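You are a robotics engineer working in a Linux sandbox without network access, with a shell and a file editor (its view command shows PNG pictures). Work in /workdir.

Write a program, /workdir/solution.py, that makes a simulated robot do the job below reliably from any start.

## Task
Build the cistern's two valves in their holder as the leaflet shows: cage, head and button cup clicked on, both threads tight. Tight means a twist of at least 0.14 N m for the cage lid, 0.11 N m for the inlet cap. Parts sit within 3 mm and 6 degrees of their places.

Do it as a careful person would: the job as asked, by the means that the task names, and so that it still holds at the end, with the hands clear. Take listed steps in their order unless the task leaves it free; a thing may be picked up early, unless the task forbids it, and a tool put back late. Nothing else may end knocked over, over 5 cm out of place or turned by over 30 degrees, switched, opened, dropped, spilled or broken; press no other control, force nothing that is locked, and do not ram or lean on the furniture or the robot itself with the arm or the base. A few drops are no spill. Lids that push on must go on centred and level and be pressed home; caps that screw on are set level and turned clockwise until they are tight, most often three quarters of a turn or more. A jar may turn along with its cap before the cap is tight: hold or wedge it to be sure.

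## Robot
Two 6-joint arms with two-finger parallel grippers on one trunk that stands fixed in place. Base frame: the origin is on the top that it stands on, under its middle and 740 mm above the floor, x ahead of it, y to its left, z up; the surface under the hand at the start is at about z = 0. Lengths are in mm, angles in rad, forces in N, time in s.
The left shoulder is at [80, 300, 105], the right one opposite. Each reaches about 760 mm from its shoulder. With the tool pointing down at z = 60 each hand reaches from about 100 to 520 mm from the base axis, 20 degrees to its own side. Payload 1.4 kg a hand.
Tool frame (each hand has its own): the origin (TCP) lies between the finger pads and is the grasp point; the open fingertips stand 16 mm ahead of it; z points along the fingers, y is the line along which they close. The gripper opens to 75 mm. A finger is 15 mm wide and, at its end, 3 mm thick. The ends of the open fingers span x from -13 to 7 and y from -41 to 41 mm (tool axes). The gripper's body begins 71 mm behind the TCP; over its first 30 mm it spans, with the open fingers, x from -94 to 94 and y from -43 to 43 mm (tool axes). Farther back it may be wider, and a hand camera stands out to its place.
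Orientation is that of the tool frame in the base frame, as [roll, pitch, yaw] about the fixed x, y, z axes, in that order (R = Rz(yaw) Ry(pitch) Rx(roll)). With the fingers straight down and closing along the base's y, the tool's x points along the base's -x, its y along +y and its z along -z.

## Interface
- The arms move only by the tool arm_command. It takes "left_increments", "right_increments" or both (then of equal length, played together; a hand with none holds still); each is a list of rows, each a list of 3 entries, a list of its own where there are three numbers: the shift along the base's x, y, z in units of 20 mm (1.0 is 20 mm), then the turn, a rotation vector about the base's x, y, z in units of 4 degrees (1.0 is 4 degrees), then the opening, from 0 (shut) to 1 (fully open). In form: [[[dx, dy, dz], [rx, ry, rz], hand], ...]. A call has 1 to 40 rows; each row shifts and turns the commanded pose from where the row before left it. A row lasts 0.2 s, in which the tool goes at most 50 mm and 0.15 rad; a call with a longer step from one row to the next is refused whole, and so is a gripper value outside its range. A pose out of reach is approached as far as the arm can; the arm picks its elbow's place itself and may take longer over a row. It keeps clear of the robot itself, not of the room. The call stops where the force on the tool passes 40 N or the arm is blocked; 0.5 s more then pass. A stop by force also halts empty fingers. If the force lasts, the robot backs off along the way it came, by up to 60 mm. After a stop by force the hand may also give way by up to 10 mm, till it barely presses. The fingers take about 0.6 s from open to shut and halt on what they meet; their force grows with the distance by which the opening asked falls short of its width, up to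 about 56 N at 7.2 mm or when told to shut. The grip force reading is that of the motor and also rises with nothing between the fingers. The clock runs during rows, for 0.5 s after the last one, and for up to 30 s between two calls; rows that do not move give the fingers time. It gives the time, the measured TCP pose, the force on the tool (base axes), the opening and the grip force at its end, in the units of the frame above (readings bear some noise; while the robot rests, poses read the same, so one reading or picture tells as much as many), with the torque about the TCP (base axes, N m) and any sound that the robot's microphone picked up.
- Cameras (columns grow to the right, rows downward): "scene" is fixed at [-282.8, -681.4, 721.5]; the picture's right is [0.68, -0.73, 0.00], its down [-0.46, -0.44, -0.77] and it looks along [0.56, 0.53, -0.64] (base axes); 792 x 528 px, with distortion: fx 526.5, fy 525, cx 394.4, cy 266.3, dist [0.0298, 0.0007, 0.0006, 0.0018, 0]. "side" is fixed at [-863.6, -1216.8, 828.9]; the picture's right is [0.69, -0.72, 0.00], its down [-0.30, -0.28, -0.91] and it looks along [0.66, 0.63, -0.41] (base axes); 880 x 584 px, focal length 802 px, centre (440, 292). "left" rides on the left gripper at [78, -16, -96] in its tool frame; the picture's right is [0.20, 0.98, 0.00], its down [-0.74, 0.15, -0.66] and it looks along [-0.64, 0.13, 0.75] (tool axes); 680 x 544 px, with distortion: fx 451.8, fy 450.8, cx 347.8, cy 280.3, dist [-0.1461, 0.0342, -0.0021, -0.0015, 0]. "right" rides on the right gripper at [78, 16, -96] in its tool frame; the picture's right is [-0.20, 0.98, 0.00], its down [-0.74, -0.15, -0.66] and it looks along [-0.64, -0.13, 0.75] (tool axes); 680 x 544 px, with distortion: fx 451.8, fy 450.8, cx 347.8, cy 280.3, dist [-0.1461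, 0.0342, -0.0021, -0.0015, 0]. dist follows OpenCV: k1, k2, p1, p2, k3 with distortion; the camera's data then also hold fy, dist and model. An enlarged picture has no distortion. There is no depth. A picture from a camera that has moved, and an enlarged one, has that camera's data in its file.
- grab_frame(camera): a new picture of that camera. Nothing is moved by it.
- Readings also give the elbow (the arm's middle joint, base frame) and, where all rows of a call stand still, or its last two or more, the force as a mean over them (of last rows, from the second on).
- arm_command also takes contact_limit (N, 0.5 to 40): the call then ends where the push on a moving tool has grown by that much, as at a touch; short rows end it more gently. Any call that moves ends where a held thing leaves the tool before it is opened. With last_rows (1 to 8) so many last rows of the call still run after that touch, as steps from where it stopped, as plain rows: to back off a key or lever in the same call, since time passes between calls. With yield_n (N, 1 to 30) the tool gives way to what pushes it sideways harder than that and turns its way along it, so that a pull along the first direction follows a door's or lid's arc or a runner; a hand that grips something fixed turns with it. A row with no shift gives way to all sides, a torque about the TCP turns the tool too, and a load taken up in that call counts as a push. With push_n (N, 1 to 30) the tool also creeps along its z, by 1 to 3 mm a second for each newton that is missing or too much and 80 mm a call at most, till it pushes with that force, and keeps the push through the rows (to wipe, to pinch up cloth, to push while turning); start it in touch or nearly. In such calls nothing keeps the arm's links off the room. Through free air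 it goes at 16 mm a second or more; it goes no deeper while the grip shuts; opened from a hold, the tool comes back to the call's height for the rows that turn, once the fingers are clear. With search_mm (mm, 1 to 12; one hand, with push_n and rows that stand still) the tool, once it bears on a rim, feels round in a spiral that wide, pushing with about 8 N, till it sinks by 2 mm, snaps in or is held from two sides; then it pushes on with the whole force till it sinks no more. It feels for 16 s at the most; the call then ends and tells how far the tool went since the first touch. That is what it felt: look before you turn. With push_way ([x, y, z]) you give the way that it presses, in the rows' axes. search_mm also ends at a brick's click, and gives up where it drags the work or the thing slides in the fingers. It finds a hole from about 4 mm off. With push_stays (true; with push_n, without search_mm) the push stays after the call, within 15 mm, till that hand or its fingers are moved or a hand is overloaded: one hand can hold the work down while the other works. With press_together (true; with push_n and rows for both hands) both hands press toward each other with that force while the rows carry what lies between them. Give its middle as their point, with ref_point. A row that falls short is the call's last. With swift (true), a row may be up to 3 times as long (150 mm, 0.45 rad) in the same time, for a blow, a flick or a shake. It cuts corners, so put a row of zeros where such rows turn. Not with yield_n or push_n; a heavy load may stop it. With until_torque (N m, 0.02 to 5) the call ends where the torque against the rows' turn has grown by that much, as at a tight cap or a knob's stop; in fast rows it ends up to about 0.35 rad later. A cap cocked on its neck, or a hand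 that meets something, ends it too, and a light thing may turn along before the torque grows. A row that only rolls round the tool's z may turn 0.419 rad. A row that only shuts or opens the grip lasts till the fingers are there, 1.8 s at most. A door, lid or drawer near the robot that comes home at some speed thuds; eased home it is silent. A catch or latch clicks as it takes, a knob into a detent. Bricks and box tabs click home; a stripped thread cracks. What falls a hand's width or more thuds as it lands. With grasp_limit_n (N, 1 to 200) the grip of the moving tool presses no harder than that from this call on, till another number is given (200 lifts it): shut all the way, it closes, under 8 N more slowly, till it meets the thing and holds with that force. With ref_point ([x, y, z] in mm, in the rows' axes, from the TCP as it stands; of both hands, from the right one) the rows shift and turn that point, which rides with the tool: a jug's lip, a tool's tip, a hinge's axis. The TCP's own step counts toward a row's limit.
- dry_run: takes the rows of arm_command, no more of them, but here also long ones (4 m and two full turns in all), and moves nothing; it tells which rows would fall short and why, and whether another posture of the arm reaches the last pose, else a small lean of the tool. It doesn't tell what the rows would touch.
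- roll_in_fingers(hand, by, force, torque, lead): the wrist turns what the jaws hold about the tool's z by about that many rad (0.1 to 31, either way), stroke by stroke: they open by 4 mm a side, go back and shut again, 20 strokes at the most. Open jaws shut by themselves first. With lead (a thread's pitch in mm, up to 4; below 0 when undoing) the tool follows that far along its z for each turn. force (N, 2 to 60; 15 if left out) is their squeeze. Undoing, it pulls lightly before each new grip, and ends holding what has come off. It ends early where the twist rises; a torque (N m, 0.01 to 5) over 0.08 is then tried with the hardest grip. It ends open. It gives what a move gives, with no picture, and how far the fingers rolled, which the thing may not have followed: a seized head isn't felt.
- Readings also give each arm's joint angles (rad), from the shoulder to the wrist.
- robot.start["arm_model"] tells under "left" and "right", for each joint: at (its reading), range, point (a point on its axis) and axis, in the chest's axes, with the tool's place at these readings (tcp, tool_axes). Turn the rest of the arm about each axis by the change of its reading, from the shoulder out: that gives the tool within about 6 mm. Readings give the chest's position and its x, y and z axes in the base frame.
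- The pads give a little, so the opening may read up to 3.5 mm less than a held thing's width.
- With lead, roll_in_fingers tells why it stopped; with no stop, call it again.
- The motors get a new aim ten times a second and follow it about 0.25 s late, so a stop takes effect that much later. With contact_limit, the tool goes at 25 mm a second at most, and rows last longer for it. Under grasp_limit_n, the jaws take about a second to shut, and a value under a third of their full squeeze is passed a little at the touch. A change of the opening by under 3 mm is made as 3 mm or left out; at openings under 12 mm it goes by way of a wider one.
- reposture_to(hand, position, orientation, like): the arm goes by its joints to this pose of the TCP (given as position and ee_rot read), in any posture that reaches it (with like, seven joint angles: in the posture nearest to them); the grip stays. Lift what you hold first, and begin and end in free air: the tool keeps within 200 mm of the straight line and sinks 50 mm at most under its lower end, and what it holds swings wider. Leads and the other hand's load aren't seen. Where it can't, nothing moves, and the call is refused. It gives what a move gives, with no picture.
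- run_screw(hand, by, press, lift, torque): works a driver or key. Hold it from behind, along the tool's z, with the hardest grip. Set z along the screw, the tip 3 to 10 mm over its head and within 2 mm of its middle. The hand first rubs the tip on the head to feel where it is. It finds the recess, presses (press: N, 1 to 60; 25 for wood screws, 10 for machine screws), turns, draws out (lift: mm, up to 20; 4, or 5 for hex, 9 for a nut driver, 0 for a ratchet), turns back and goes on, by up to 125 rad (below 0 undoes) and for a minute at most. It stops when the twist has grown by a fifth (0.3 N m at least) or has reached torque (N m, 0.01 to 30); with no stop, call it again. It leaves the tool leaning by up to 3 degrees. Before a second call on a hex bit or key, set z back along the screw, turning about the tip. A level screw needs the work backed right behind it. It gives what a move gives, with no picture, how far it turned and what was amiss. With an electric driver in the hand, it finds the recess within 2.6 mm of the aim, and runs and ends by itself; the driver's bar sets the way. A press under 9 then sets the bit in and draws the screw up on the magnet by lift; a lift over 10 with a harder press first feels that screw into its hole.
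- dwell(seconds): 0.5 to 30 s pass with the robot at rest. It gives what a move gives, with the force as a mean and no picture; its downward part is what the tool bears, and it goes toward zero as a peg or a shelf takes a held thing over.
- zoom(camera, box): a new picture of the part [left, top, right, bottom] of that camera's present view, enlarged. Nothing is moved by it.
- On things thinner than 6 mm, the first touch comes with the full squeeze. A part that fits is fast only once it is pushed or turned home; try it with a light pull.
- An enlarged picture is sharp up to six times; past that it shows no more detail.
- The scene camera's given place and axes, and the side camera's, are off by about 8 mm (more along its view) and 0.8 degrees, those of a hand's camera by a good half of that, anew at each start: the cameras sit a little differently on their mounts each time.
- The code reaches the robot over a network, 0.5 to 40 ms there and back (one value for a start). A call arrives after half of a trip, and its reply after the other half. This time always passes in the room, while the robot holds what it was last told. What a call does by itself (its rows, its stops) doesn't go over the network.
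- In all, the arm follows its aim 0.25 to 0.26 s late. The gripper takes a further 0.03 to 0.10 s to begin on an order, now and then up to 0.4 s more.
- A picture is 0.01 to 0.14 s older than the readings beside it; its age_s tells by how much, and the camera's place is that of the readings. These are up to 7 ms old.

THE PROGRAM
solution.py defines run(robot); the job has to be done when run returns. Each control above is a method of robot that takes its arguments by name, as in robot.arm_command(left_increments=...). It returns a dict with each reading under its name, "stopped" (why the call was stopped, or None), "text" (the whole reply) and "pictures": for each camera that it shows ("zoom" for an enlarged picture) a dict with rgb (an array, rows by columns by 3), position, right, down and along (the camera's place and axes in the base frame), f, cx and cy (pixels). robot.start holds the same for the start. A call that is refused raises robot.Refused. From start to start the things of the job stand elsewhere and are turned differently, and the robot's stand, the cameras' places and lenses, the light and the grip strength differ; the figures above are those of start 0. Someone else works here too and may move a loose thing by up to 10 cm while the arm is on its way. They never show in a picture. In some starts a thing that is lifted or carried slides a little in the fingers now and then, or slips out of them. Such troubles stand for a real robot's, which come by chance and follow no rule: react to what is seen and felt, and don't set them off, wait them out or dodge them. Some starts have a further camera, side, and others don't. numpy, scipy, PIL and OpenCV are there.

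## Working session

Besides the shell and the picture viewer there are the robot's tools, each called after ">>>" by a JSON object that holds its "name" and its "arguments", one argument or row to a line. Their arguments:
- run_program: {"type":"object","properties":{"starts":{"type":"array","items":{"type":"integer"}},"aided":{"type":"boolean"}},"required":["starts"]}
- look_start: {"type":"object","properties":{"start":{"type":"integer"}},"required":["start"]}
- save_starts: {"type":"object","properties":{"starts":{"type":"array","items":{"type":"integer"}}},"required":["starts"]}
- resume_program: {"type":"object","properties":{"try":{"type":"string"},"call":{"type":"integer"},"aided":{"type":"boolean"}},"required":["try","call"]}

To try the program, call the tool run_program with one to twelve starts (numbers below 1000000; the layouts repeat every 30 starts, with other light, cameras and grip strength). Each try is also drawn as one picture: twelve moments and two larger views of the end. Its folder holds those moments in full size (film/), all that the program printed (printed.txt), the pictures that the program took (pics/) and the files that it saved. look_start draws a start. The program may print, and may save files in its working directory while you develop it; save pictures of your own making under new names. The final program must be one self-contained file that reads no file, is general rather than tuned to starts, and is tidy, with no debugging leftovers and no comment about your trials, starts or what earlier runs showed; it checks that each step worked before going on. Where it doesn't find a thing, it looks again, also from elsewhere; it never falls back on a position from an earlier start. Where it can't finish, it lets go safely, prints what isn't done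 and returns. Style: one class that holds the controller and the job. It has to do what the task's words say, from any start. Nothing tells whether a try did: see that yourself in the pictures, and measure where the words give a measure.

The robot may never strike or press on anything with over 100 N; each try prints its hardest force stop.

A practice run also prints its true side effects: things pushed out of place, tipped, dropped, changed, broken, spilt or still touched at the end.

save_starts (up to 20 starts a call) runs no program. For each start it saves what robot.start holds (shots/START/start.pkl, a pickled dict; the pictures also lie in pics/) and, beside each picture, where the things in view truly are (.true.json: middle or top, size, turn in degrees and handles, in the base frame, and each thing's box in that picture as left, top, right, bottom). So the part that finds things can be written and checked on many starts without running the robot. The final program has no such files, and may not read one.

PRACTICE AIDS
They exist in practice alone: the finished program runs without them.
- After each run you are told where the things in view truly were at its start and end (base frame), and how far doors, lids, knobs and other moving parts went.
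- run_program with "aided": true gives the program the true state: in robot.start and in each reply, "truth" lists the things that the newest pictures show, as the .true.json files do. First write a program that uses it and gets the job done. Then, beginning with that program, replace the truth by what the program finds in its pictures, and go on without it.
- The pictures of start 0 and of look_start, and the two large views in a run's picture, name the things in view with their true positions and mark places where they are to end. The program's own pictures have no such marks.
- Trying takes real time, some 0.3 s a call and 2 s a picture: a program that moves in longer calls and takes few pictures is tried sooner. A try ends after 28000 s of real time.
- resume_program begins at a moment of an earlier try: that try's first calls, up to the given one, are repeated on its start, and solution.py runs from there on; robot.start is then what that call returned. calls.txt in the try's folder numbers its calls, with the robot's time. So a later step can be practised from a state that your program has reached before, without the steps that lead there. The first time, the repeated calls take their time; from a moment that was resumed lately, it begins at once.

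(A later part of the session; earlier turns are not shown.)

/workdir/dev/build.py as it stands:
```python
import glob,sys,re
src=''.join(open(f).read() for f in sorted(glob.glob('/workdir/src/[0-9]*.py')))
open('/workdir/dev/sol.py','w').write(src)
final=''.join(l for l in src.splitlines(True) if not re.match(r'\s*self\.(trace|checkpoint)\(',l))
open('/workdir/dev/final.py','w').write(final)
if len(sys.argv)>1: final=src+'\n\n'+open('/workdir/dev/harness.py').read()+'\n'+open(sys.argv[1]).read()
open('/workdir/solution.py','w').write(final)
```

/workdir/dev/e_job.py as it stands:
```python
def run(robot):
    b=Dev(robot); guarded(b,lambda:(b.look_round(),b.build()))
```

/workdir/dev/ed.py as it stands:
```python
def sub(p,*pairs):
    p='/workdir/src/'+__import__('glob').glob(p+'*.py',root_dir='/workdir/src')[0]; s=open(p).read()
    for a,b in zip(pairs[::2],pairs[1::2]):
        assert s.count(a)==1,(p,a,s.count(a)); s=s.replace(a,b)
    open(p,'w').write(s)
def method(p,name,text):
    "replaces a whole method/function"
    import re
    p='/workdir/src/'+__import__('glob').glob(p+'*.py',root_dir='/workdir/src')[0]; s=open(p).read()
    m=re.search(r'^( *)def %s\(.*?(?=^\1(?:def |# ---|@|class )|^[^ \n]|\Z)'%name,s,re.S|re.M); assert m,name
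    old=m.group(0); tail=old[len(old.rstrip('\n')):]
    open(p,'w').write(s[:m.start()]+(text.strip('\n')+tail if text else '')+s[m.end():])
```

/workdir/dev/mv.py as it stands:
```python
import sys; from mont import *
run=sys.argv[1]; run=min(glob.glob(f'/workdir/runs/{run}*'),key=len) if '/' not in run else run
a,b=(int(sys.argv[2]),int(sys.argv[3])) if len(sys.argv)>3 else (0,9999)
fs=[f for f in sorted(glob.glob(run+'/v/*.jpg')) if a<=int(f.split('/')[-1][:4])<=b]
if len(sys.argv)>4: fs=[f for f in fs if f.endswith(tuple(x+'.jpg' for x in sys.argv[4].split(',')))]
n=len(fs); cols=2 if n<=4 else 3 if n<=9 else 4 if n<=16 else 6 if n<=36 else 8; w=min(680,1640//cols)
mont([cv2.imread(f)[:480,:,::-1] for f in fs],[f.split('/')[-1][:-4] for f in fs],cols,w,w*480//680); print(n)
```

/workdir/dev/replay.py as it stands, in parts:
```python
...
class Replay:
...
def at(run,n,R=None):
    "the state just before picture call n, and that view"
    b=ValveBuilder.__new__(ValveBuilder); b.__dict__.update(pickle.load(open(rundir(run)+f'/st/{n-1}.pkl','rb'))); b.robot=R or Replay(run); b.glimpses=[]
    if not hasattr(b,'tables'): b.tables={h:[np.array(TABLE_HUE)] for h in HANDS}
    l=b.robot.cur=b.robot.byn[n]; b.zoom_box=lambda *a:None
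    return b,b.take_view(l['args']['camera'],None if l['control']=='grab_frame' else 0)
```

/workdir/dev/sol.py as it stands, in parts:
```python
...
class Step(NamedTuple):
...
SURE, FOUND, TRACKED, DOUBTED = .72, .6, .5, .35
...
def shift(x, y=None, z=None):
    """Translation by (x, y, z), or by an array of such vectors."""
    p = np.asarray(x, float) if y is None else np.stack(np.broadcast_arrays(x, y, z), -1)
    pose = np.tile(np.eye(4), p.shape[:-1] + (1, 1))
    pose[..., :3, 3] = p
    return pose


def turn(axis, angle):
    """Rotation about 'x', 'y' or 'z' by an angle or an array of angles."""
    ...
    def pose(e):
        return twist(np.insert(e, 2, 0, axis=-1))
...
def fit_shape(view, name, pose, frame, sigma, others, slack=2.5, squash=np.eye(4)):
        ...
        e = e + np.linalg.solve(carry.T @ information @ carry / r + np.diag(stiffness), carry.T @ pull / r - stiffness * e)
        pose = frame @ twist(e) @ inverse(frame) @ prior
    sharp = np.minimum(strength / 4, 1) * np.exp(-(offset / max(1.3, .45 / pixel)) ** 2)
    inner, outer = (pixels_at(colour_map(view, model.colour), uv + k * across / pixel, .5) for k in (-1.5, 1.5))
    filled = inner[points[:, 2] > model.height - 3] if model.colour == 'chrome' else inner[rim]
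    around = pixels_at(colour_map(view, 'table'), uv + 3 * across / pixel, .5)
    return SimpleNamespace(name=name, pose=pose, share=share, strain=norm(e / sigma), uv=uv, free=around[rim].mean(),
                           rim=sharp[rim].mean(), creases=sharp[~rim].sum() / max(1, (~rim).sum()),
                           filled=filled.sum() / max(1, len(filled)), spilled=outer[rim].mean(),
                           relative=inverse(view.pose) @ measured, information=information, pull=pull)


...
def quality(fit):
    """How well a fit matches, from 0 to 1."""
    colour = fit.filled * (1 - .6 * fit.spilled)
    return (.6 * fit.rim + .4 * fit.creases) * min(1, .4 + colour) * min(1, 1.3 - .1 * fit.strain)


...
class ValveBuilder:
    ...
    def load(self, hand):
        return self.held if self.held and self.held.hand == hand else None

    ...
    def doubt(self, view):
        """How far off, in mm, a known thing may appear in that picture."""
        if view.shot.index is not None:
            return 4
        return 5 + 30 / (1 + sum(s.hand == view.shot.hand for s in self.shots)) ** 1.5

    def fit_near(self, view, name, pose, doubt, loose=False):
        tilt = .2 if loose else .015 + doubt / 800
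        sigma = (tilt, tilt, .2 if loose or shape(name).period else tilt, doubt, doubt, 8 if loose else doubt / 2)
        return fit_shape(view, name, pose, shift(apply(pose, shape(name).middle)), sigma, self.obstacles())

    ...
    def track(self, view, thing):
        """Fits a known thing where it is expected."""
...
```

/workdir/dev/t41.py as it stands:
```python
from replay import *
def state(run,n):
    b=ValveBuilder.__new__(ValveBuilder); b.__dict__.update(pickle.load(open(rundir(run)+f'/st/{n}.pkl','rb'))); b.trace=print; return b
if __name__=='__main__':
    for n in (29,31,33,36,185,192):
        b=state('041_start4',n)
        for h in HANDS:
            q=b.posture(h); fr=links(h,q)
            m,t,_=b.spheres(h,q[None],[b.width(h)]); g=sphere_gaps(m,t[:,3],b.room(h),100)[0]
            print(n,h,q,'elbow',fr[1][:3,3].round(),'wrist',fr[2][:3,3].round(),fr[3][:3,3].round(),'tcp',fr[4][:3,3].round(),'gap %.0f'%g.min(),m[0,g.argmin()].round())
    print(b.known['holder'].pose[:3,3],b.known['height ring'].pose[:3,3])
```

```bash
cd /workdir; sed -n 275,530p src/5_see.py
```

```text
            states = [state for state in rests(name)
                      if astray or state == 'upright' or state != 'upside down' and shape(name).height > 100]
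            for state, level in product(states, (0, HOLDER_TOP)[:1 + astray]):
                for pose in self.proposals(view, name, match, state, level):
                    fit = self.fit_afresh(view, name, pose, self.doubt(view), may_lean(name, pose))
                    if not fit or quality(fit) < TRACKED:
                        continue
                    fit.state, fit.level, middle = state, level, apply(fit.pose, shape(name).middle)
                    strict = (name == 'holder' or shape(name).height > 100 and not astray
                              or shape(name).colour == 'chrome' and state != 'upright' and fit.free < .7
                              or any(d.name == name and norm((d.pose - fit.pose)[:3, 3]) < 30 for d in self.decoys))
                    if quality(fit) * min(1, .3 + fit.share) >= (SURE if strict else FOUND) and (fit.free > .25 or level):
                        fits.append(fit)
                    elif not any(hint.name == name and norm(hint.spot - middle) < 50 for hint in self.hints):
                        self.hints.append(SimpleNamespace(name=name, spot=middle, worth=quality(fit)))
        taken = []
        for fit in sorted(fits, key=lambda f: -quality(f) - .001 * shape(f.name).height):
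            hull = cv2.convexHull(np.float32(fit.uv))
            if fit.name in self.known or any(cv2.intersectConvexConvex(hull, other)[0] > .6 * cv2.contourArea(hull)
                                             for other in taken):
                continue
            taken.append(hull)
            self.known[fit.name] = thing = self.add_thing(fit.name, fit.pose, LOOSE)
            self.last_seen.pop(fit.name, None)
            self.hints = [hint for hint in self.hints if hint.name != fit.name]
            x, y, _ = apply(fit.pose, shape(fit.name).middle)
            rest = unspun(shift(x, y, fit.level) @ heading(fit.pose) @ rests(fit.name)[fit.state], fit.pose)
            if norm(change(rest, fit.pose)[:3]) < .16:
                thing.prior, thing.sigma = rest, LYING if abs(rest[2, 2]) < .99 else ON_PEG if fit.name in PEGS else STANDING
            self.add_sighting(view, thing, fit)
        if taken:
            self.adjust(view)

    def seen_bare(self, points):
        """For points on the table: has a picture of the survey shown the bare table there?"""
        bare = np.zeros(len(points), bool)
        for glimpse in self.glimpses:
            self.place_view(glimpse)
            near = apply(inverse(glimpse.pose), points)
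            bare |= pixels_at(glimpse.bare, project(glimpse, near), False) & (near[:, 2] > 30) & (norm(near) < 650)
        return bare

    def find_leaflet(self):
        """Places the leaflet behind the holder by the outline that its foot leaves on the bare table."""
        cells = np.mgrid[40:340:4, -400:400:4, 0:1].reshape(3, -1).T
        bare = self.seen_bare(apply(self.known['holder'].pose, cells)).reshape(75, 200)
        x, y, angle = np.mgrid[112:225:4, -108:109:6, -.21:.211:.03].reshape(3, -1)
        places, score = shift(x, y, 0) @ turn('z', angle), 0
        for inward, weight in ((-7, 1), (7, -2)):
            half = LEAFLET_WIDTH / 2 - inward
            foot = [(inward, y, 0) for y in np.linspace(-half, half, 22)]
            foot += [(x, side * half, 0) for x in (12, 22, 32, 42) for side in (-1, 1)]
            i, j = np.moveaxis(np.rint((apply(places, foot)[..., :2] - (40, -400)) / 4).astype(int), -1, 0)
            score = score + weight * bare[np.clip(i, 0, 74), j].mean(1)
        likely = places[score > score.max() - .05]
        if score.max() > .5 and np.ptp(likely[:, 0, 3]) < 17 and np.ptp(likely[:, 1, 3]) < 25:
            self.leaflet = SimpleNamespace(place=shift(likely[:, :3, 3].mean(0)) @ turn('z', likely[:, 1, 0].mean()))

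    def grip_frame(self):
        """The frame at the pads that IN_HAND refers to, in the tool's frame."""
        frame, axis = shift(pad_point(self.held.name)), unit(self.held.grip[:3, 2] * (1, 0, 1))
        frame[:3, :3] = np.c_[np.cross((0, 1, 0), axis), (0, 1, 0), axis]
        return frame

    def measure_held(self, watch=None):
        """Measures the held part in the fingers and against the things around it; the other hand's camera helps
        where it watches that point."""
        held, other = self.held, other_hand(self.held.hand)
        view = self.observe(held.hand)
        frame = view.tool @ self.grip_frame()
        narrowed = min(1, (self.width(held.hand) + .5) / held.width) if held.name in SOFT else 1
        squash = view.tool @ np.diag([1, narrowed, 1, 1]) @ inverse(view.tool)

        def fit_from(moves):
            fits = [fit_shape(view, held.name, frame @ twist(move) @ inverse(frame) @ view.tool @ held.grip, frame,
                              IN_HAND, self.obstacles(), squash=squash) for move in moves]
            return max(filter(None, fits), key=quality, default=None)

        fit = fit_from([np.zeros(6)])
        if not fit or quality(fit) < FOUND:
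            a, x, z = np.mgrid[-1.5:1.51:.05, -9:9.1:3, -24:24.1:3].reshape(3, -1)
            moves = np.c_[0 * a, a, 0 * a, x, 0 * a, z]
            score = rank_poses(view, held.name, frame @ twist(moves) @ inverse(frame) @ view.tool @ held.grip,
                               matching(view, held.name))
            slid = fit_from([*moves[np.argsort(.1 * abs(a) - score)[:6]],
                             *((0, a, 0, x, 0, z) for a in (-.15, 0, .15) for x in (-4, 4) for z in (-7, 0, 7))])
            if slid and quality(slid) > max(TRACKED, quality(fit) + .1 if fit else 0):
                fit, held.grip = slid, inverse(view.tool) @ slid.pose
        thing = self.add_thing(held.name, view.tool @ held.grip, (1, 1, 1, 100, 100, 100))
        carry = adjoint(inverse(held.grip @ shift(shape(held.name).middle)) @ self.grip_frame())
        self.note(view, thing, self.mount[held.hand] @ held.grip, np.zeros(6), carry * np.square(IN_HAND) @ carry.T)
        view.fits[held.name] = fit
        if fit and quality(fit) >= TRACKED:
            self.add_sighting(view, thing, fit)
        self.adjust(view)
        held.grip = inverse(view.tool) @ thing.pose
        if watch is not None and self.watching[other]:
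            side = self.watch(other, watch)

            def fit_aside(start):
                return fit_shape(side, held.name, start, shift(start[:3, 3]), (.04, .04, .15, 3, 3, 3), self.obstacles(), 4,
                                 squash)

            side.fits[held.name] = fit = best_fit(fit_aside, side, thing.pose, (3.5,))
            peg = rectangle(*[PEGS.get(held.name, 0)] * 2, 2, trim=-1)
            if fit and held.name in PEGS and hidden(side, apply(fit.pose, np.vstack(peg)[:, :3]), self.obstacles()).mean() < .65:
                side.fits[held.name] = fit = best_spin(fit_aside, fit)
                spun = unspun(thing.pose, fit.pose)
                if norm(change(spun, thing.pose)[:3]) > .12 and quality(fit) >= TRACKED:
                    thing = self.add_thing(held.name, spun, (1, 1, 1, 100, 100, 100))
                    self.note(view, thing, inverse(view.pose) @ spun, np.zeros(6), carry * np.square(IN_HAND) @ carry.T)
            if fit and quality(fit) >= TRACKED:
                self.add_sighting(side, thing, fit)
                self.adjust(side)
            self.play[held.hand] = view.shot.play
            self.place_view(view)
            held.grip = inverse(view.tool) @ thing.pose
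        return thing

    # ------------------------------------------------------------ looking around

    def viewpoints_among(self, hand, q):
        """Those postures in which the camera looks down on the table, its poses there and the hand's lowest point."""
        inward = -np.sign(ARM_BASE[hand][1]) * q[:, 0]
        q = q[(joint_margin(q) > .13) & (inward > -1.9) & (inward < 1.3) & (abs(q[:, 1]) < 1.25) & (q[:, 2] > .65)]
        tools = true_pose(hand, q, self.errors[hand])
        cameras = tools @ inverse(self.mount[hand])
        low = apply(tools, [(0, 0, 15), (95, 0, -96), (-100, -50, -70), (-100, 50, -70)])[..., 2].min(1)
        keep = (low > 70) & (cameras[:, 2, 3] < 500) & (cameras[:, 2, 2] < -.25) & (cameras[:, 0, 3] > 30)
        return SimpleNamespace(q=q[keep], cameras=cameras[keep], low=low[keep])

    def viewpoints_for(self, hand, spot):
        """Viewpoints that have the spot well above the fingertips in the picture, and a few others."""
        azimuth, dip, far, roll, x, y = self.rng.uniform((0, .1, 230, 0, -.3, .22), (7, 1.4, 560, 7, .3, .38), (30000, 6)).T
        cameras = (shift(spot) @ turn('z', azimuth) @ turn('y', np.pi / 2 + dip) @ shift(0, 0, -far) @ turn('z', roll)
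                   @ turn('y', x) @ turn('x', -y))
        q = true_joints(hand, cameras @ self.mount[hand], self.errors[hand])
        return self.viewpoints_among(hand, np.r_[q, self.viewpoints[hand].q[:500]])

    def take_post(self, hand, q, cost, keep_off=(), on_the_way=(), suits=lambda q: True):
        """Goes to the posture of the lowest cost that suits and has room and a free path."""
        room, tried = self.room(hand, keep_off), 0
        order = np.argsort(cost)[:np.isfinite(cost).sum()]
        for first in range(0, len(order), 200):
            some = q[order[first:first + 200]]
            for goal in islice(filter(suits, some[self.gap(hand, some, np.full(len(some), 4), room) > 22]), 2):
                try:
                    return self.travel(hand, goal, 4, on_the_way)
                except Setback:
                    tried += 1
                    if tried > 4:
                        raise
        raise Setback('there is no free place to look from')

    def suspect(self, spot, radius, weight):
        """Makes the table around a spot more worth a look, and all the rest of it a little."""
        self.unseen += weight * (.01 + np.exp(-(norm((CELLS - spot)[:, :2]) / radius) ** 2))

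    def worth(self):
        """How much a look at each of the table's cells may bring."""
        weight = self.unseen * self.on_table(CELLS)
        if 'holder' not in self.known:
            return weight * (.2 + (abs(CELLS[:, 0] - 400) < 120) * (abs(CELLS[:, 1]) < 500))
        x, y, _ = apply(inverse(self.known['holder'].pose), CELLS).T
        weight *= .1 + (abs(y) < 470) * (x > -350) * (x < 190)
        taken = pack([s for thing in self.known.values() for s in solids_of(thing.name, thing.pose)] + STAND)
        weight *= sphere_gaps(CELLS, 0, taken, table=False) > 5
        return weight if self.leaflet else weight + .3 * (abs(x - 150) < 60) * (abs(y) < 300)

    def survey(self, needed, views):
        """Looks over the table, with a closer look at what seems to be a missing thing, until the needed ones are
        found. Meanwhile the hands stay higher than any part that is still missing."""
        for _ in range(views):
            missing, pools = self.missing(), self.viewpoints
            if self.leaflet and not set(needed) & set(missing):
                return
            weight = self.worth()
            hint = max((h for h in self.hints if h.name in needed and h.worth), key=lambda h: h.worth, default=None)
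            if hint and self.leaflet and len(missing) < 5:
                hint.worth = 0
                weight += 20 * np.exp(-(norm((CELLS - hint.spot)[:, :2]) / 60) ** 2)
                pools = {hand: self.viewpoints_for(hand, hint.spot) for hand in HANDS}
            height = max(shape(name).height for name in ['holder', *missing]) + 2
            cells = np.argsort(-weight * self.rng.uniform(.3, 1, len(weight)))[:700]
            costs = {hand: -self.gain(hand, pools[hand], height + 22, CELLS[cells], weight[cells]) for hand in HANDS}
            hand = min(HANDS, key=lambda h: np.sort(costs[h])[3] * (1 + self.rng.uniform(0, .2)))
            slab = [solid(shift(500, 0, 0), 370, 1000, 0, height)]
            above = self.gap(hand, self.posture(hand)[None], [self.width(hand)], pack(slab))[0] > 0
            self.take_post(hand, pools[hand].q, costs[hand], slab, slab * int(above))
            view = self.observe(hand)
            self.unseen *= 1 - coverage(view.pose[None], CELLS)[0] * np.where(hidden(view, CELLS, self.obstacles()), .2, .85)
            if not self.leaflet:
                bare = cv2.blur(colour_map(view, 'table') * (abs(view.light) < .7), (5, 5)) > .7
                self.glimpses.append(SimpleNamespace(shot=view.shot, f=view.f, centre=view.centre, bare=bare & ~view.fingers))
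                if 'holder' in self.known:
                    self.find_leaflet()

    def gain(self, hand, pool, height, cells, weight):
        """How much of the weighted cells a sample of the viewpoints above that height shows, for the way there."""
        gain = np.full(len(pool.q), -np.inf)
        some = self.rng.permutation(np.flatnonzero(pool.low > height))[:1500]
        shown = coverage(pool.cameras[some], cells)
        best = np.argsort(-shown @ weight)[:300]
        some, shown = some[best], shown[best]
        i, j = np.nonzero(shown)
        for thing in self.obstacles():
            if thing.name not in PARTS:
                back = inverse(thing.pose)
                shown[i, j] *= ~blocks_rays(thing.name, apply(back, cells[j]), apply(back, pool.cameras[some[i], :3, 3]), -8)
        gain[some] = shown @ weight / (1 + travel_distance(pool.q[some], self.posture(hand)) / 3000)
        return gain

    def make_way(self, hand, tools, spot, radius=25, square=False):
        """Has the other hand wait clear of this one at those tool poses, where it sees a circle around the spot past
        this hand at the first of them, and from another side than this hand's camera. A square peg's spin
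        shows only when it is seen across a corner."""
        idle, postures = other_hand(hand), true_joints(hand, np.array(tools), self.errors[hand])
        keep_off = [s for q in postures for s in self.arm_solids(hand, q)]
        pool = self.viewpoints_for(idle, spot)
        cameras = np.r_[pool.cameras, [self.tool(idle) @ inverse(self.mount[idle])]]
        x, y, z = apply(inverse(cameras), spot).T
        sight, far = unit(cameras[:, :3, 3] - spot), norm(cameras[:, :3, 3] - spot)
        cost = 20 * (np.maximum(abs(x / z) - .45, 0) + np.maximum(abs(y / z + .3) - .15, 0)) + 100 * (z < 0)
        cost += 8 * (sight[:, 2] - .45) ** 2 + np.maximum(abs(far - 320) - 70, 0) / 80
        cost += 1.5 * (sight @ unit(apply(tools[0] @ inverse(self.mount[hand]), (0, 0, 0)) - spot)) ** 2
        cost += np.maximum(norm(cameras[:, :2, 3] - ARM_BASE[idle][:2]) - 250, 0) / 200
        if square:
            cost += 20 * np.maximum(abs(unit(sight @ self.known['holder'].pose[:3, :2])).max(1) - .9, 0)
        cost[:-1] += np.maximum(240 - pool.low, 0) / 100 + self.rng.uniform(0, self.boldness, len(pool.q))
        cost[:-1] += travel_distance(pool.q, self.posture(idle)) / 1500
        some = np.r_[np.argsort(cost[:-1])[:1500:2], -1]
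        middles, table, _ = self.spheres(hand, postures, np.full(len(postures), self.width(hand)), self.load(hand))
        stacks = [np.c_[apply(self.known[name].pose, part_spheres(name)[:, :3]), part_spheres(name)[:, 3]]
                  for name in self.built if norm(self.known[name].pose[:2, 3] - spot[:2]) > 60]
        shade = behind_spheres(cameras[some, :3, 3], spot + circle(radius, 0)[::int(radius / 2) + 1, :3],
                               np.vstack([np.c_[middles[0], table[:, 3]][table[:, 4] + abs(table[:, 5]) > 1], *stacks]))
        cost += 8
        cost[some] += 8 * (shade.mean(1) - 1)

        def leaves_room(q):
            return sphere_gaps(middles, table[:, 3], pack(self.arm_solids(idle, q)), table=False).min() > 12

        if not (self.watching[idle] and leaves_room(self.posture(idle)) and cost[-1] < np.sort(cost)[10] + 1.3):
            self.take_post(idle, pool.q, cost[:-1], keep_off, suits=leaves_room)
            self.send(idle, [self.aim[idle]] * 2)
            self.watching[idle] = self.observe(idle).shot

    def watch(self, hand, spot=None):
        """Measures the known things in a new picture; a watching hand can enlarge a spot."""
        view = self.take_view(hand, spot)
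        view.fits = self.follow(view)
        return view
```

```bash
cd /workdir/dev; export OMP_NUM_THREADS=1; cat > t54.py <<'EOF'
import json,glob
from t41 import *
for s in range(30):
    f=glob.glob(f'/workdir/shots/{s}/**/*scene*.true.json',recursive=True)
    T=json.load(open(f[0])); T=T if isinstance(T,list) else T.get('things',T)
    print(s,[(t['name'].split()[-1],t['tilt']) for t in T if t.get('tilt')])
for tag in ('survey','large_gasket','inlet_riser','valve_seat','height_ring','flush_seal','lift_tube','inlet_float','flush_float','inlet_head'):
    b=load('051_start18',tag); t=b.known.get('valve cage'); print(tag,t and (t.pose[:3,3],t.pose[:3,2],t.hits,t.quality,t.index))
EOF
python t54.py 2>&1 | cut -c1-200; python mv.py 051_start18 478 499 l,r,lz,rz; head -3 ../runs/051_start18/out.txt | cut -c1-900
```

```text
0 [('riser', 94)]
1 [('riser', 94), ('cage', 90)]
2 [('riser', 94), ('cage', 90)]
3 [('riser', 93), ('cage', 90)]
4 [('riser', 93), ('cage', 90)]
5 [('seat', 9), ('riser', 94), ('cage', 90)]
6 [('riser', 94), ('cage', 90)]
7 [('riser', 94), ('cage', 90)]
8 [('riser', 94), ('cage', 90)]
9 [('cage', 90)]
10 [('riser', 94)]
11 [('riser', 94), ('cage', 90)]
12 [('riser', 94), ('cage', 90)]
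13 [('riser', 94)]
14 [('riser', 94), ('cage', 90)]
15 [('riser', 94), ('cage', 90)]
16 [('riser', 94), ('cage', 90)]
17 [('riser', 94), ('cage', 90)]
18 [('riser', 94), ('cage', 90)]
19 [('riser', 94), ('cage', 90)]
20 [('seat', 90), ('riser', 94), ('cage', 90)]
21 [('riser', 88), ('cage', 90)]
22 [('seat', 69), ('riser', 94), ('cage', 90)]
23 [('riser', 81), ('cage', 90)]
24 [('riser', 94), ('cage', 90)]
25 [('riser', 95), ('cage', 90)]
26 [('riser', 94), ('cage', 90)]
27 [('riser', 94), ('cage', 90)]
28 [('riser', 94), ('cage', 90)]
29 [('riser', 94), ('cage', 90)]
survey (array([354.75, 625.87,  28.79]), array([ 0.55, -0.83, -0.01]), 1, np.float64(0.7913021978186437), 18)
large_gasket (array([364.5 , 617.64,  26.99]), array([ 0.44, -0.9 ,  0.03]), 2, np.float64(0.7913021978186437), 18)
inlet_riser (array([365.6 , 607.24,  29.37]), array([ 0.42, -0.91,  0.02]), 7, np.float64(0.7468374251037759), 36)
valve_seat (array([365.65, 607.35,  29.38]), array([ 0.42, -0.91,  0.02]), 7, np.float64(0.7468374251037759), 36)
height_ring (array([365.82, 622.4 ,  28.16]), array([ 0.43, -0.9 ,  0.03]), 12, np.float64(0.7468374251037759), 36)
flush_seal (array([365.04, 622.51,  27.17]), array([ 0.43, -0.9 ,  0.04]), 17, np.float64(0.7468374251037759), 36)
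lift_tube (array([365.18, 623.63,  26.74]), array([ 0.43, -0.9 ,  0.04]), 21, np.float64(0.7468374251037759), 36)
inlet_float (array([365.72, 623.45,  26.65]), array([ 0.43, -0.9 ,  0.04]), 24, np.float64(0.7468374251037759), 36)
flush_float (array([367.1 , 620.18,  26.88]), array([ 0.42, -0.91,  0.06]), 4, np.float64(0.6992246673116504), 103)
inlet_head (array([366.01, 619.68,  26.77]), array([ 0.42, -0.91,  0.06]), 4, np.float64(0.6992246673116504), 103)
9
16 forget inlet riser False
28 known block 2 0.92 [ 406 -137   13]; head 1 0.81 [ 262 -193   19]; gasket 1 0.76 [243 -73   6]; holder 4 0.89 [394  86  20]; block 4 0.97 [338 346  13]; seat 2 0.75 [341 347  77]; seal 2 0.91 [483 164   8]; stud 4 0.73 [286 413  15]; float 3 0.90 [159 511  18]; cup 3 0.71 [217 398  14]; float 2 0.89 [148   1  24]; gasket 2 0.81 [149 106   5]; tube 2 0.72 [287  43  43]; cap 1 0.77 [ 269 -291   15]; diaphragm 1 0.76 [ 96 -89  13]; riser 1 0.79 [ 474 -286   16]; ring 1 0.73 [499  20   7]; cage 1 0.79 [388 576  28]; ring 1 0.62 [633 370  11]; lid 1 0.79 [168 187  14] MISSING [] leaflet (array([170., -69.]), np.float64(-3.0))
28 CHECKPOINT survey t63 c19
```

View /workdir/pics/m1.png

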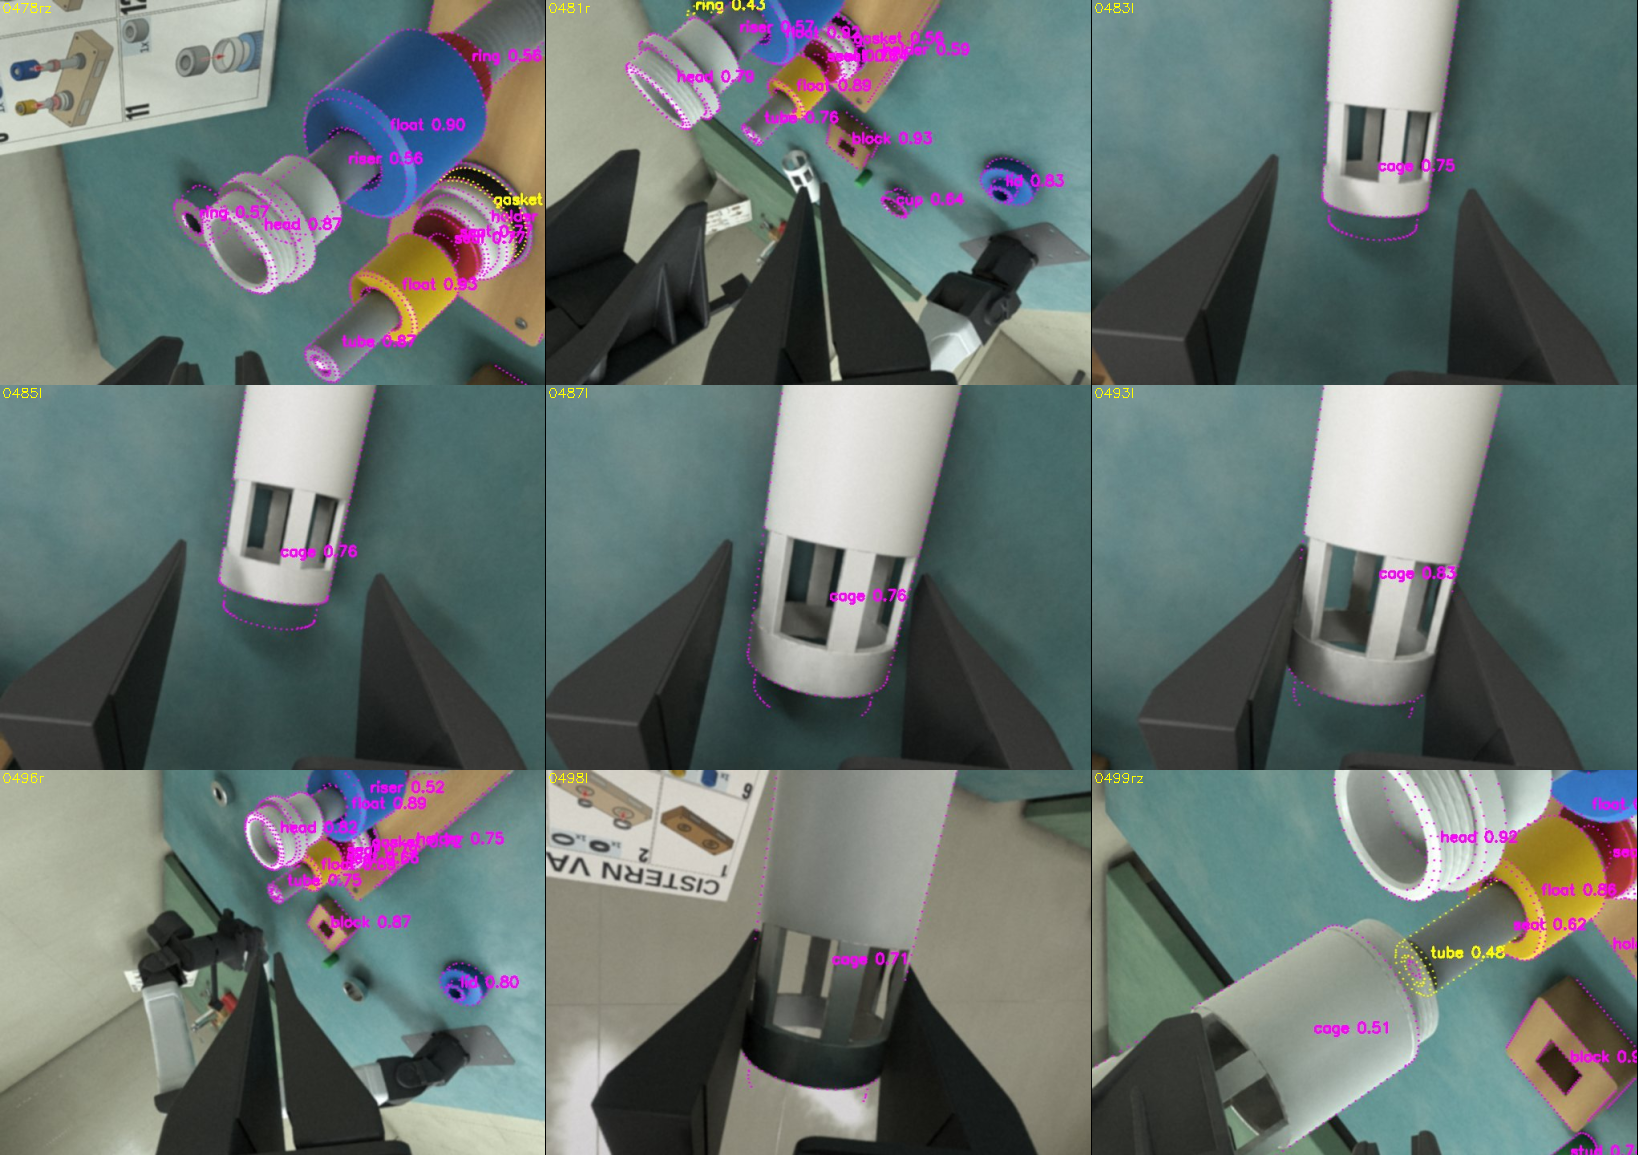

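```bash
cd /workdir/dev; export OMP_NUM_THREADS=1; nproc; cat > t55.py <<'EOF'
from t41 import *
from multiprocessing import Pool
name='valve cage'
def one(run):
    R=Replay(run); out=[]
    stop=min([int(l.split()[0]) for l in open(R.dir+'/out.txt') if 'plan valve cage' in l] or [0])
    stop=min([int(l.split()[0]) for l in open(R.dir+'/out.txt') if 'gripped' in l and int(l.split()[0])>stop] or [0])
    for l in R.shots:
        n=l['n']
        if n>stop or l['control']!='grab_frame' or not os.path.exists(f'{R.dir}/st/{n-1}.pkl'): continue
        b,v=at(run,n,R); t=b.known.get(name)
        if not t or abs(t.pose[2,2])>.5: continue
        f=b.track(v,t)
        if not f or quality(f)<TRACKED: continue
        flip=shift(0,0,106)@turn('y',np.pi)
        g=b.fit_near(v,name,f.pose@flip,b.doubt(v))
        if g: out.append('%d:%.2f%+.2f'%(n,quality(f),quality(g)-quality(f)))
    return run+' '+' '.join(out[:9]+['..']+out[9:][-4:])
if __name__=='__main__':
    runs=[os.path.basename(d) for d in sorted(glob.glob('/workdir/runs/051*')+glob.glob('/workdir/runs/049*'))]
    with Pool(4) as p:
        for s in p.imap(one,runs): print(s,flush=True)
EOF
time timeout 550 python t55.py 2>&1 | cut -c1-260
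```

```text
1
049_start1 18:0.84-0.09 20:0.82-0.04 27:0.60-0.23 64:0.58+0.02 66:0.54+0.04 71:0.58+0.07 179:0.69-0.32 226:0.72-0.15 272:0.59-0.11 .. 410:0.63-0.01 414:0.61-0.09 469:0.86-0.35 472:0.87-0.35
049_start10 ..
049_start11 8:0.77-0.17 20:0.74-0.30 22:0.69-0.18 ..
049_start12 38:0.80-0.16 68:0.73-0.08 272:0.72-0.41 477:0.78-0.13 479:0.72-0.20 ..
049_start13 ..
049_start14 12:0.77-0.32 196:0.62-0.04 198:0.69-0.04 202:0.69-0.02 204:0.73-0.03 207:0.77-0.04 239:0.78-0.04 316:0.80-0.10 318:0.74-0.07 .. 349:0.79-0.03 351:0.53+0.00 385:0.86-0.04 387:0.87-0.37
049_start15 28:0.81-0.41 34:0.59-0.19 40:0.86-0.22 46:0.87-0.43 ..
049_start16 18:0.70-0.22 105:0.65-0.11 122:0.81-0.26 125:0.72-0.26 208:0.55-0.02 213:0.56-0.02 216:0.55-0.01 248:0.61-0.03 396:0.76-0.10 .. 398:0.74-0.13
049_start17 16:0.92-0.40 24:0.80-0.20 27:0.59-0.19 29:0.65-0.23 31:0.52-0.10 ..
049_start18 22:0.71-0.17 99:0.64-0.10 107:0.61-0.08 110:0.69-0.08 115:0.62-0.08 123:0.74-0.07 131:0.72-0.08 139:0.73-0.08 214:0.53-0.12 .. 410:0.71-0.19 414:0.53-0.11 502:0.70-0.20 504:0.73-0.03
049_start6 16:0.82-0.23 26:0.79-0.24 ..
049_start8 8:0.80-0.03 14:0.91-0.55 24:0.58+0.04 34:0.67-0.19 37:0.66-0.30 46:0.77-0.34 57:0.70-0.22 60:0.71-0.22 69:0.67-0.15 .. 396:0.77-0.29 439:0.87-0.33 441:0.75-0.16 443:0.59-0.21
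051_start11 8:0.78-0.18 20:0.74-0.32 22:0.70-0.18 73:0.78-0.26 77:0.62-0.15 84:0.75-0.23 106:0.80-0.25 118:0.83-0.63 124:0.50-0.08 .. 299:0.76-0.04 498:0.79-0.17 500:0.75-0.10 502:0.72-0.17
051_start14 12:0.75-0.27 20:0.73-0.23 38:0.72-0.18 229:0.63-0.01 231:0.71+0.01 235:0.67-0.01 237:0.70+0.00 240:0.76-0.04 246:0.75-0.03 .. 382:0.57-0.02 415:0.77-0.01 417:0.89-0.07 419:0.88-0.37
051_start15 50:0.77-0.18 52:0.78-0.30 56:0.83-0.37 68:0.95-0.37 72:0.79-0.15 107:0.65-0.15 109:0.70-0.10 113:0.65-0.01 196:0.75-0.25 .. 323:0.71-0.19 455:0.69-0.36 457:0.89-0.38 459:0.87-0.38
051_start17 27:0.93-0.11 33:0.91-0.47 46:0.75-0.25 52:0.66-0.19 62:0.75-0.26 67:0.76-0.03 69:0.55-0.08 73:0.73-0.06 75:0.72-0.05 .. 522:0.78-0.44 525:0.74-0.24 527:0.92-0.39 529:0.87-0.36
051_start18 72:0.60-0.10 109:0.63-0.10 116:0.63-0.06 122:0.65-0.10 126:0.65-0.11 134:0.74-0.10 142:0.73-0.09 150:0.74-0.09 240:0.57-0.17 .. 408:0.70-0.18 483:0.75-0.22 485:0.76-0.23 487:0.76-0.30
051_start19 16:0.84-0.26 24:0.85-0.26 67:0.94-0.36 71:0.58-0.07 73:0.67-0.30 81:0.67-0.14 83:0.72-0.47 85:0.72-0.32 91:0.85-0.48 .. 450:0.68-0.26 488:0.76-0.18 490:0.92-0.38 492:0.88-0.37
051_start24 16:0.64-0.16 24:0.74-0.15 28:0.64+0.07 32:0.60-0.05 57:0.63-0.28 59:0.56-0.14 73:0.70-0.05 78:0.51-0.16 80:0.64-0.16 .. 314:0.57-0.01 461:0.56-0.12 533:0.86-0.33 536:0.87-0.35
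051_start26 133:0.89-0.21 135:0.88-0.17 140:0.88-0.20 212:0.68-0.24 214:0.54-0.07 219:0.72-0.37 402:0.83-0.30 404:0.85-0.36 ..
051_start27 14:0.82-0.12 26:0.66-0.16 37:0.91-0.25 42:0.94-0.43 51:0.89-0.08 81:0.51-0.07 83:0.59-0.20 85:0.58-0.13 90:0.59-0.14 .. 422:0.55-0.10 425:0.85-0.20 456:0.81-0.27 458:0.83-0.34
051_start28 34:0.86-0.26 36:0.90-0.32 48:0.81-0.07 173:0.81-0.16 375:0.75-0.31 378:0.71-0.25 383:0.76-0.37 479:0.79-0.30 482:0.90-0.13 ..
051_start29 8:0.78-0.15 16:0.93-0.08 133:0.53-0.16 135:0.61-0.04 137:0.76-0.13 143:0.77-0.14 178:0.76-0.44 180:0.69-0.30 184:0.73-0.35 .. 390:0.68-0.05 393:0.81-0.19 397:0.76-0.09 399:0.68-0.14
051_start6 16:0.83-0.23 26:0.78-0.23 28:0.78-0.09 39:0.73+0.05 64:0.67-0.41 70:0.53-0.18 79:0.73-0.18 82:0.79-0.08 84:0.73-0.23 .. 510:0.81-0.40 527:0.72-0.01 533:0.70-0.31 535:0.54-0.15
real	1m13.117s
user	2m9.681s
sys	0m4.953s
```

```bash
cd /workdir/dev; export OMP_NUM_THREADS=1; sed -i "s/out.append('%d:%.2f%+.2f'%(n,quality(f),quality(g)-quality(f)))/out.append('%+d'%(100*(g.rim*g.filled-f.rim*f.filled)))/; s/return run+' '+' '.join(out\[:9\]+\['..'\]+out\[9:\]\[-4:\])/return run+' '+' '.join(out)/" t55.py; time timeout 550 python t55.py 2>&1 | cut -c1-260
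```

```text
049_start1 -20 -28 -56 -42 -61 -60 -52 -29 -81 -31 -23 -65 -29 +0 -14 -1 +6
049_start10 
049_start11 -47 -41 -36
049_start12 -20 +3 -29 -8 -11
049_start13 
049_start14 -54 -3 -11 -3 +0 -1 -5 -5 +4 -12 -3 +7 -26 +4
049_start15 -54 -87 -20 -2
049_start16 -30 -4 -7 -31 -57 -56 -56 -15 -21 -11
049_start17 +3 -15 -86 -20 -7
049_start18 +56 -6 +0 +1 +3 +7 +3 +7 -3 -6 +1 +3 -3 +19 -14 +29 -16 -3 -1
049_start6 -45 -38
049_start8 -33 -18 -44 -29 -33 -29 -9 -14 -6 -68 -29 -16 -18 -28 -42 -26 -27 -25 -23 -23 -2 -3 -2 -28 -23 -21 -22 -22 -8 -7 +6 -5 -30 -20 -22 -29 -28 -27 -26 +3 -8 -31
051_start11 -46 -35 -35 -43 -31 -28 -60 -68 -40 -27 -25 -24 -31 -27 -29 -27 -28 -28 -18 -23 -3 -36 -8 -15
051_start14 -52 -49 -46 -6 -2 -1 +3 +0 -1 -1 -7 +2 -12 -78 -1 -6 +0 -30 +4
051_start15 +1 -43 +3 +3 -26 -6 -1 +1 -34 -35 -22 +5 +0 +0 +0 -12 -36 -4 +0
051_start17 -38 -1 -21 -15 -27 +8 -11 +4 -21 +10 +0 -4 -2 -24 +2 +20 +0 -21 -17 -70 -36 -2 +4
051_start18 -5 +0 +3 +1 -1 +3 +2 +9 -10 -12 -5 -2 -1 -9 -16 +3 +32 +50 +47 +26
051_start19 -46 -48 +2 -78 -37 -18 -23 -4 -69 -15 -20 -26 -25 -24 -24 -36 -29 -15 -60 -19 -11 -11 -11 +7 -39 -33 -44 -38 -31 -30 -21 -1 +0
051_start24 +19 -16 +8 +1 +4 -6 -9 +27 -22 +3 +10 -1 -36 -4 +0 +2 +10 +8
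051_start26 -24 -22 -26 -18 -12 -29 +0 -1
051_start27 -25 -7 -1 +2 -3 -13 -19 -25 -28 -36 -40 -37 -34 -45 -15 +3 +2 -23 -30 -41 -40 -33 -12 -18 -19 -18 -48 -57 -21 -6 -31 -16 -13 -2 -11 -8 -8 -43 -5 -3
051_start28 -41 -61 -10 -30 -25 -15 -9 -7 -4
051_start29 -43 -30 -28 -7 -17 -18 -14 -3 -4 -40 -40 -46 -25 -18 -19 -21 -2 -9 -3 -9 -2 +30 -29 -35 -52 -50 -65 -27 -1 -9 -2 -24 -23 -17
051_start6 -44 -37 -18 +2 -10 -12 -30 -11 -24 -10 -23 +0 -1 +1 +0 -16 -4 -3 -8 -4 -4 -6 -6 -6 -8 -8 -31 -48 -47 -41 -36 -29 -2 -6 -24 -30 -29 -30 +4 -2 -18 -14 -27 -30 -32 -31 -34 -9 -21 -3 -25 -15
real	1m11.600s
user	2m12.359s
sys	0m4.030s
```

```bash
cd /workdir/dev; export OMP_NUM_THREADS=1; python - <<'EOF'
from ed import *
sub('2',"filled=filled.sum() / max(1, len(filled)), spilled=outer[rim].mean(),","filled=filled.sum() / max(1, len(filled)), spilled=outer[rim].mean(), support=(sharp - .5).sum(),")
EOF
python build.py e_job.py; sed -i "s/out.append('%+d'%(100\*(g.rim\*g.filled-f.rim\*f.filled)))/out.append(('%+d' if norm(apply(f.relative,(0,0,60)))>260 else '[%+d]')%(100*(g.support-f.support)\/len(f.uv)))/" t55.py; time timeout 550 python t55.py 2>&1 | cut -c1-260
```

```text
049_start1 -12 -13 -19 -7 -26 -12 -19 -15 -44 +2 -4 -30 [-20] [-13] [-21] [-11] [-10]
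049_start10 
049_start11 -16 -16 -17
049_start12 -17 -10 -28 [-15] [-21]
049_start13 
049_start14 -24 -2 +1 +1 -5 -4 -3 -10 -6 -17 -1 +0 [-14] [-5]
049_start15 -43 -47 -13 [-3]
049_start16 -13 -1 -7 -16 -22 -24 -23 -5 [-11] [-13]
049_start17 -16 -6 -45 -21 -11
049_start18 +11 -8 -8 -10 -11 -11 -11 -13 -12 -14 -11 -7 -10 -4 -11 +10 -9 [-8] [-3]
049_start6 -16 -22
049_start8 -12 -28 -30 -16 -22 -26 -20 -23 -15 -34 -14 -11 -13 -27 -9 -15 -20 -20 -20 -18 -8 -9 -10 -34 -21 -24 -16 -19 -17 -17 -22 -18 -20 -17 -16 -25 -22 -24 -23 -19 [-18] [-17]
051_start11 -17 -21 -17 -10 -11 -13 -23 -51 -25 -14 -15 -17 -15 -19 -18 -15 -18 -17 -10 -10 -4 -19 [-11] [-17]
051_start14 -16 -15 -18 +0 +4 +10 -1 -5 -4 -2 -11 -8 -17 -11 -1 +0 -3 [-16] [-6]
051_start15 -6 -29 [+1] -22 -14 -16 -1 -1 -27 -28 -21 -10 -12 -11 -13 -19 -26 [-15] [-7]
051_start17 -22 -23 -19 -13 -21 -4 +0 -6 -3 +3 +0 +0 +1 -19 +8 +4 +6 -25 -14 -36 -25 [-14] [-10]
051_start18 -6 -11 -8 -10 -10 -15 -13 -14 -14 -13 -14 -13 -12 -13 -19 -14 +13 [+11] [+9] [+5]
051_start19 -24 -24 -14 -37 -28 -9 -35 -26 -25 -17 -18 -18 -20 -16 -20 -15 -17 -6 -29 -9 -10 -11 -23 +3 -21 -30 -31 -18 -20 -19 -17 [-13] [-12]
051_start24 -1 -17 +9 +3 -8 -19 -8 +12 -19 -4 +2 +6 -7 -1 -2 +3 [-3] [-6]
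051_start26 -14 -12 -15 -9 [+0] [-30] [-12] [-12]
051_start27 -12 -14 [-15] [-16] -10 -8 -27 -17 -19 -20 -11 -19 -15 -34 -24 -17 -15 -17 -19 -22 -24 -23 -16 -23 -23 -29 -33 -44 -11 -5 -25 -22 -19 -13 -9 -10 -5 -16 [-13] [-9]
051_start28 -25 -29 -6 -18 -26 -28 -17 [-11] [-11]
051_start29 -12 -13 -20 -2 -12 -14 -23 -8 -16 -24 -26 -27 -15 -8 -8 -10 -9 -12 -13 -16 -22 +20 -17 -26 -19 [-49] [-53] -21 -6 -9 -3 -16 [-9] [-12]
051_start6 -16 -20 -1 +1 -27 -21 -13 -7 -11 -10 -14 +0 -6 -1 -19 -12 -5 -11 -13 -12 -11 -14 -11 -12 -13 -17 -20 -27 -22 -20 -30 -28 -13 -15 -22 -20 -19 -20 -13 -20 -24 -16 -24 -21 -20 -20 -17 -20 -27 -4 [-30] [-18]
real	1m12.927s
user	2m15.042s
sys	0m3.767s
```

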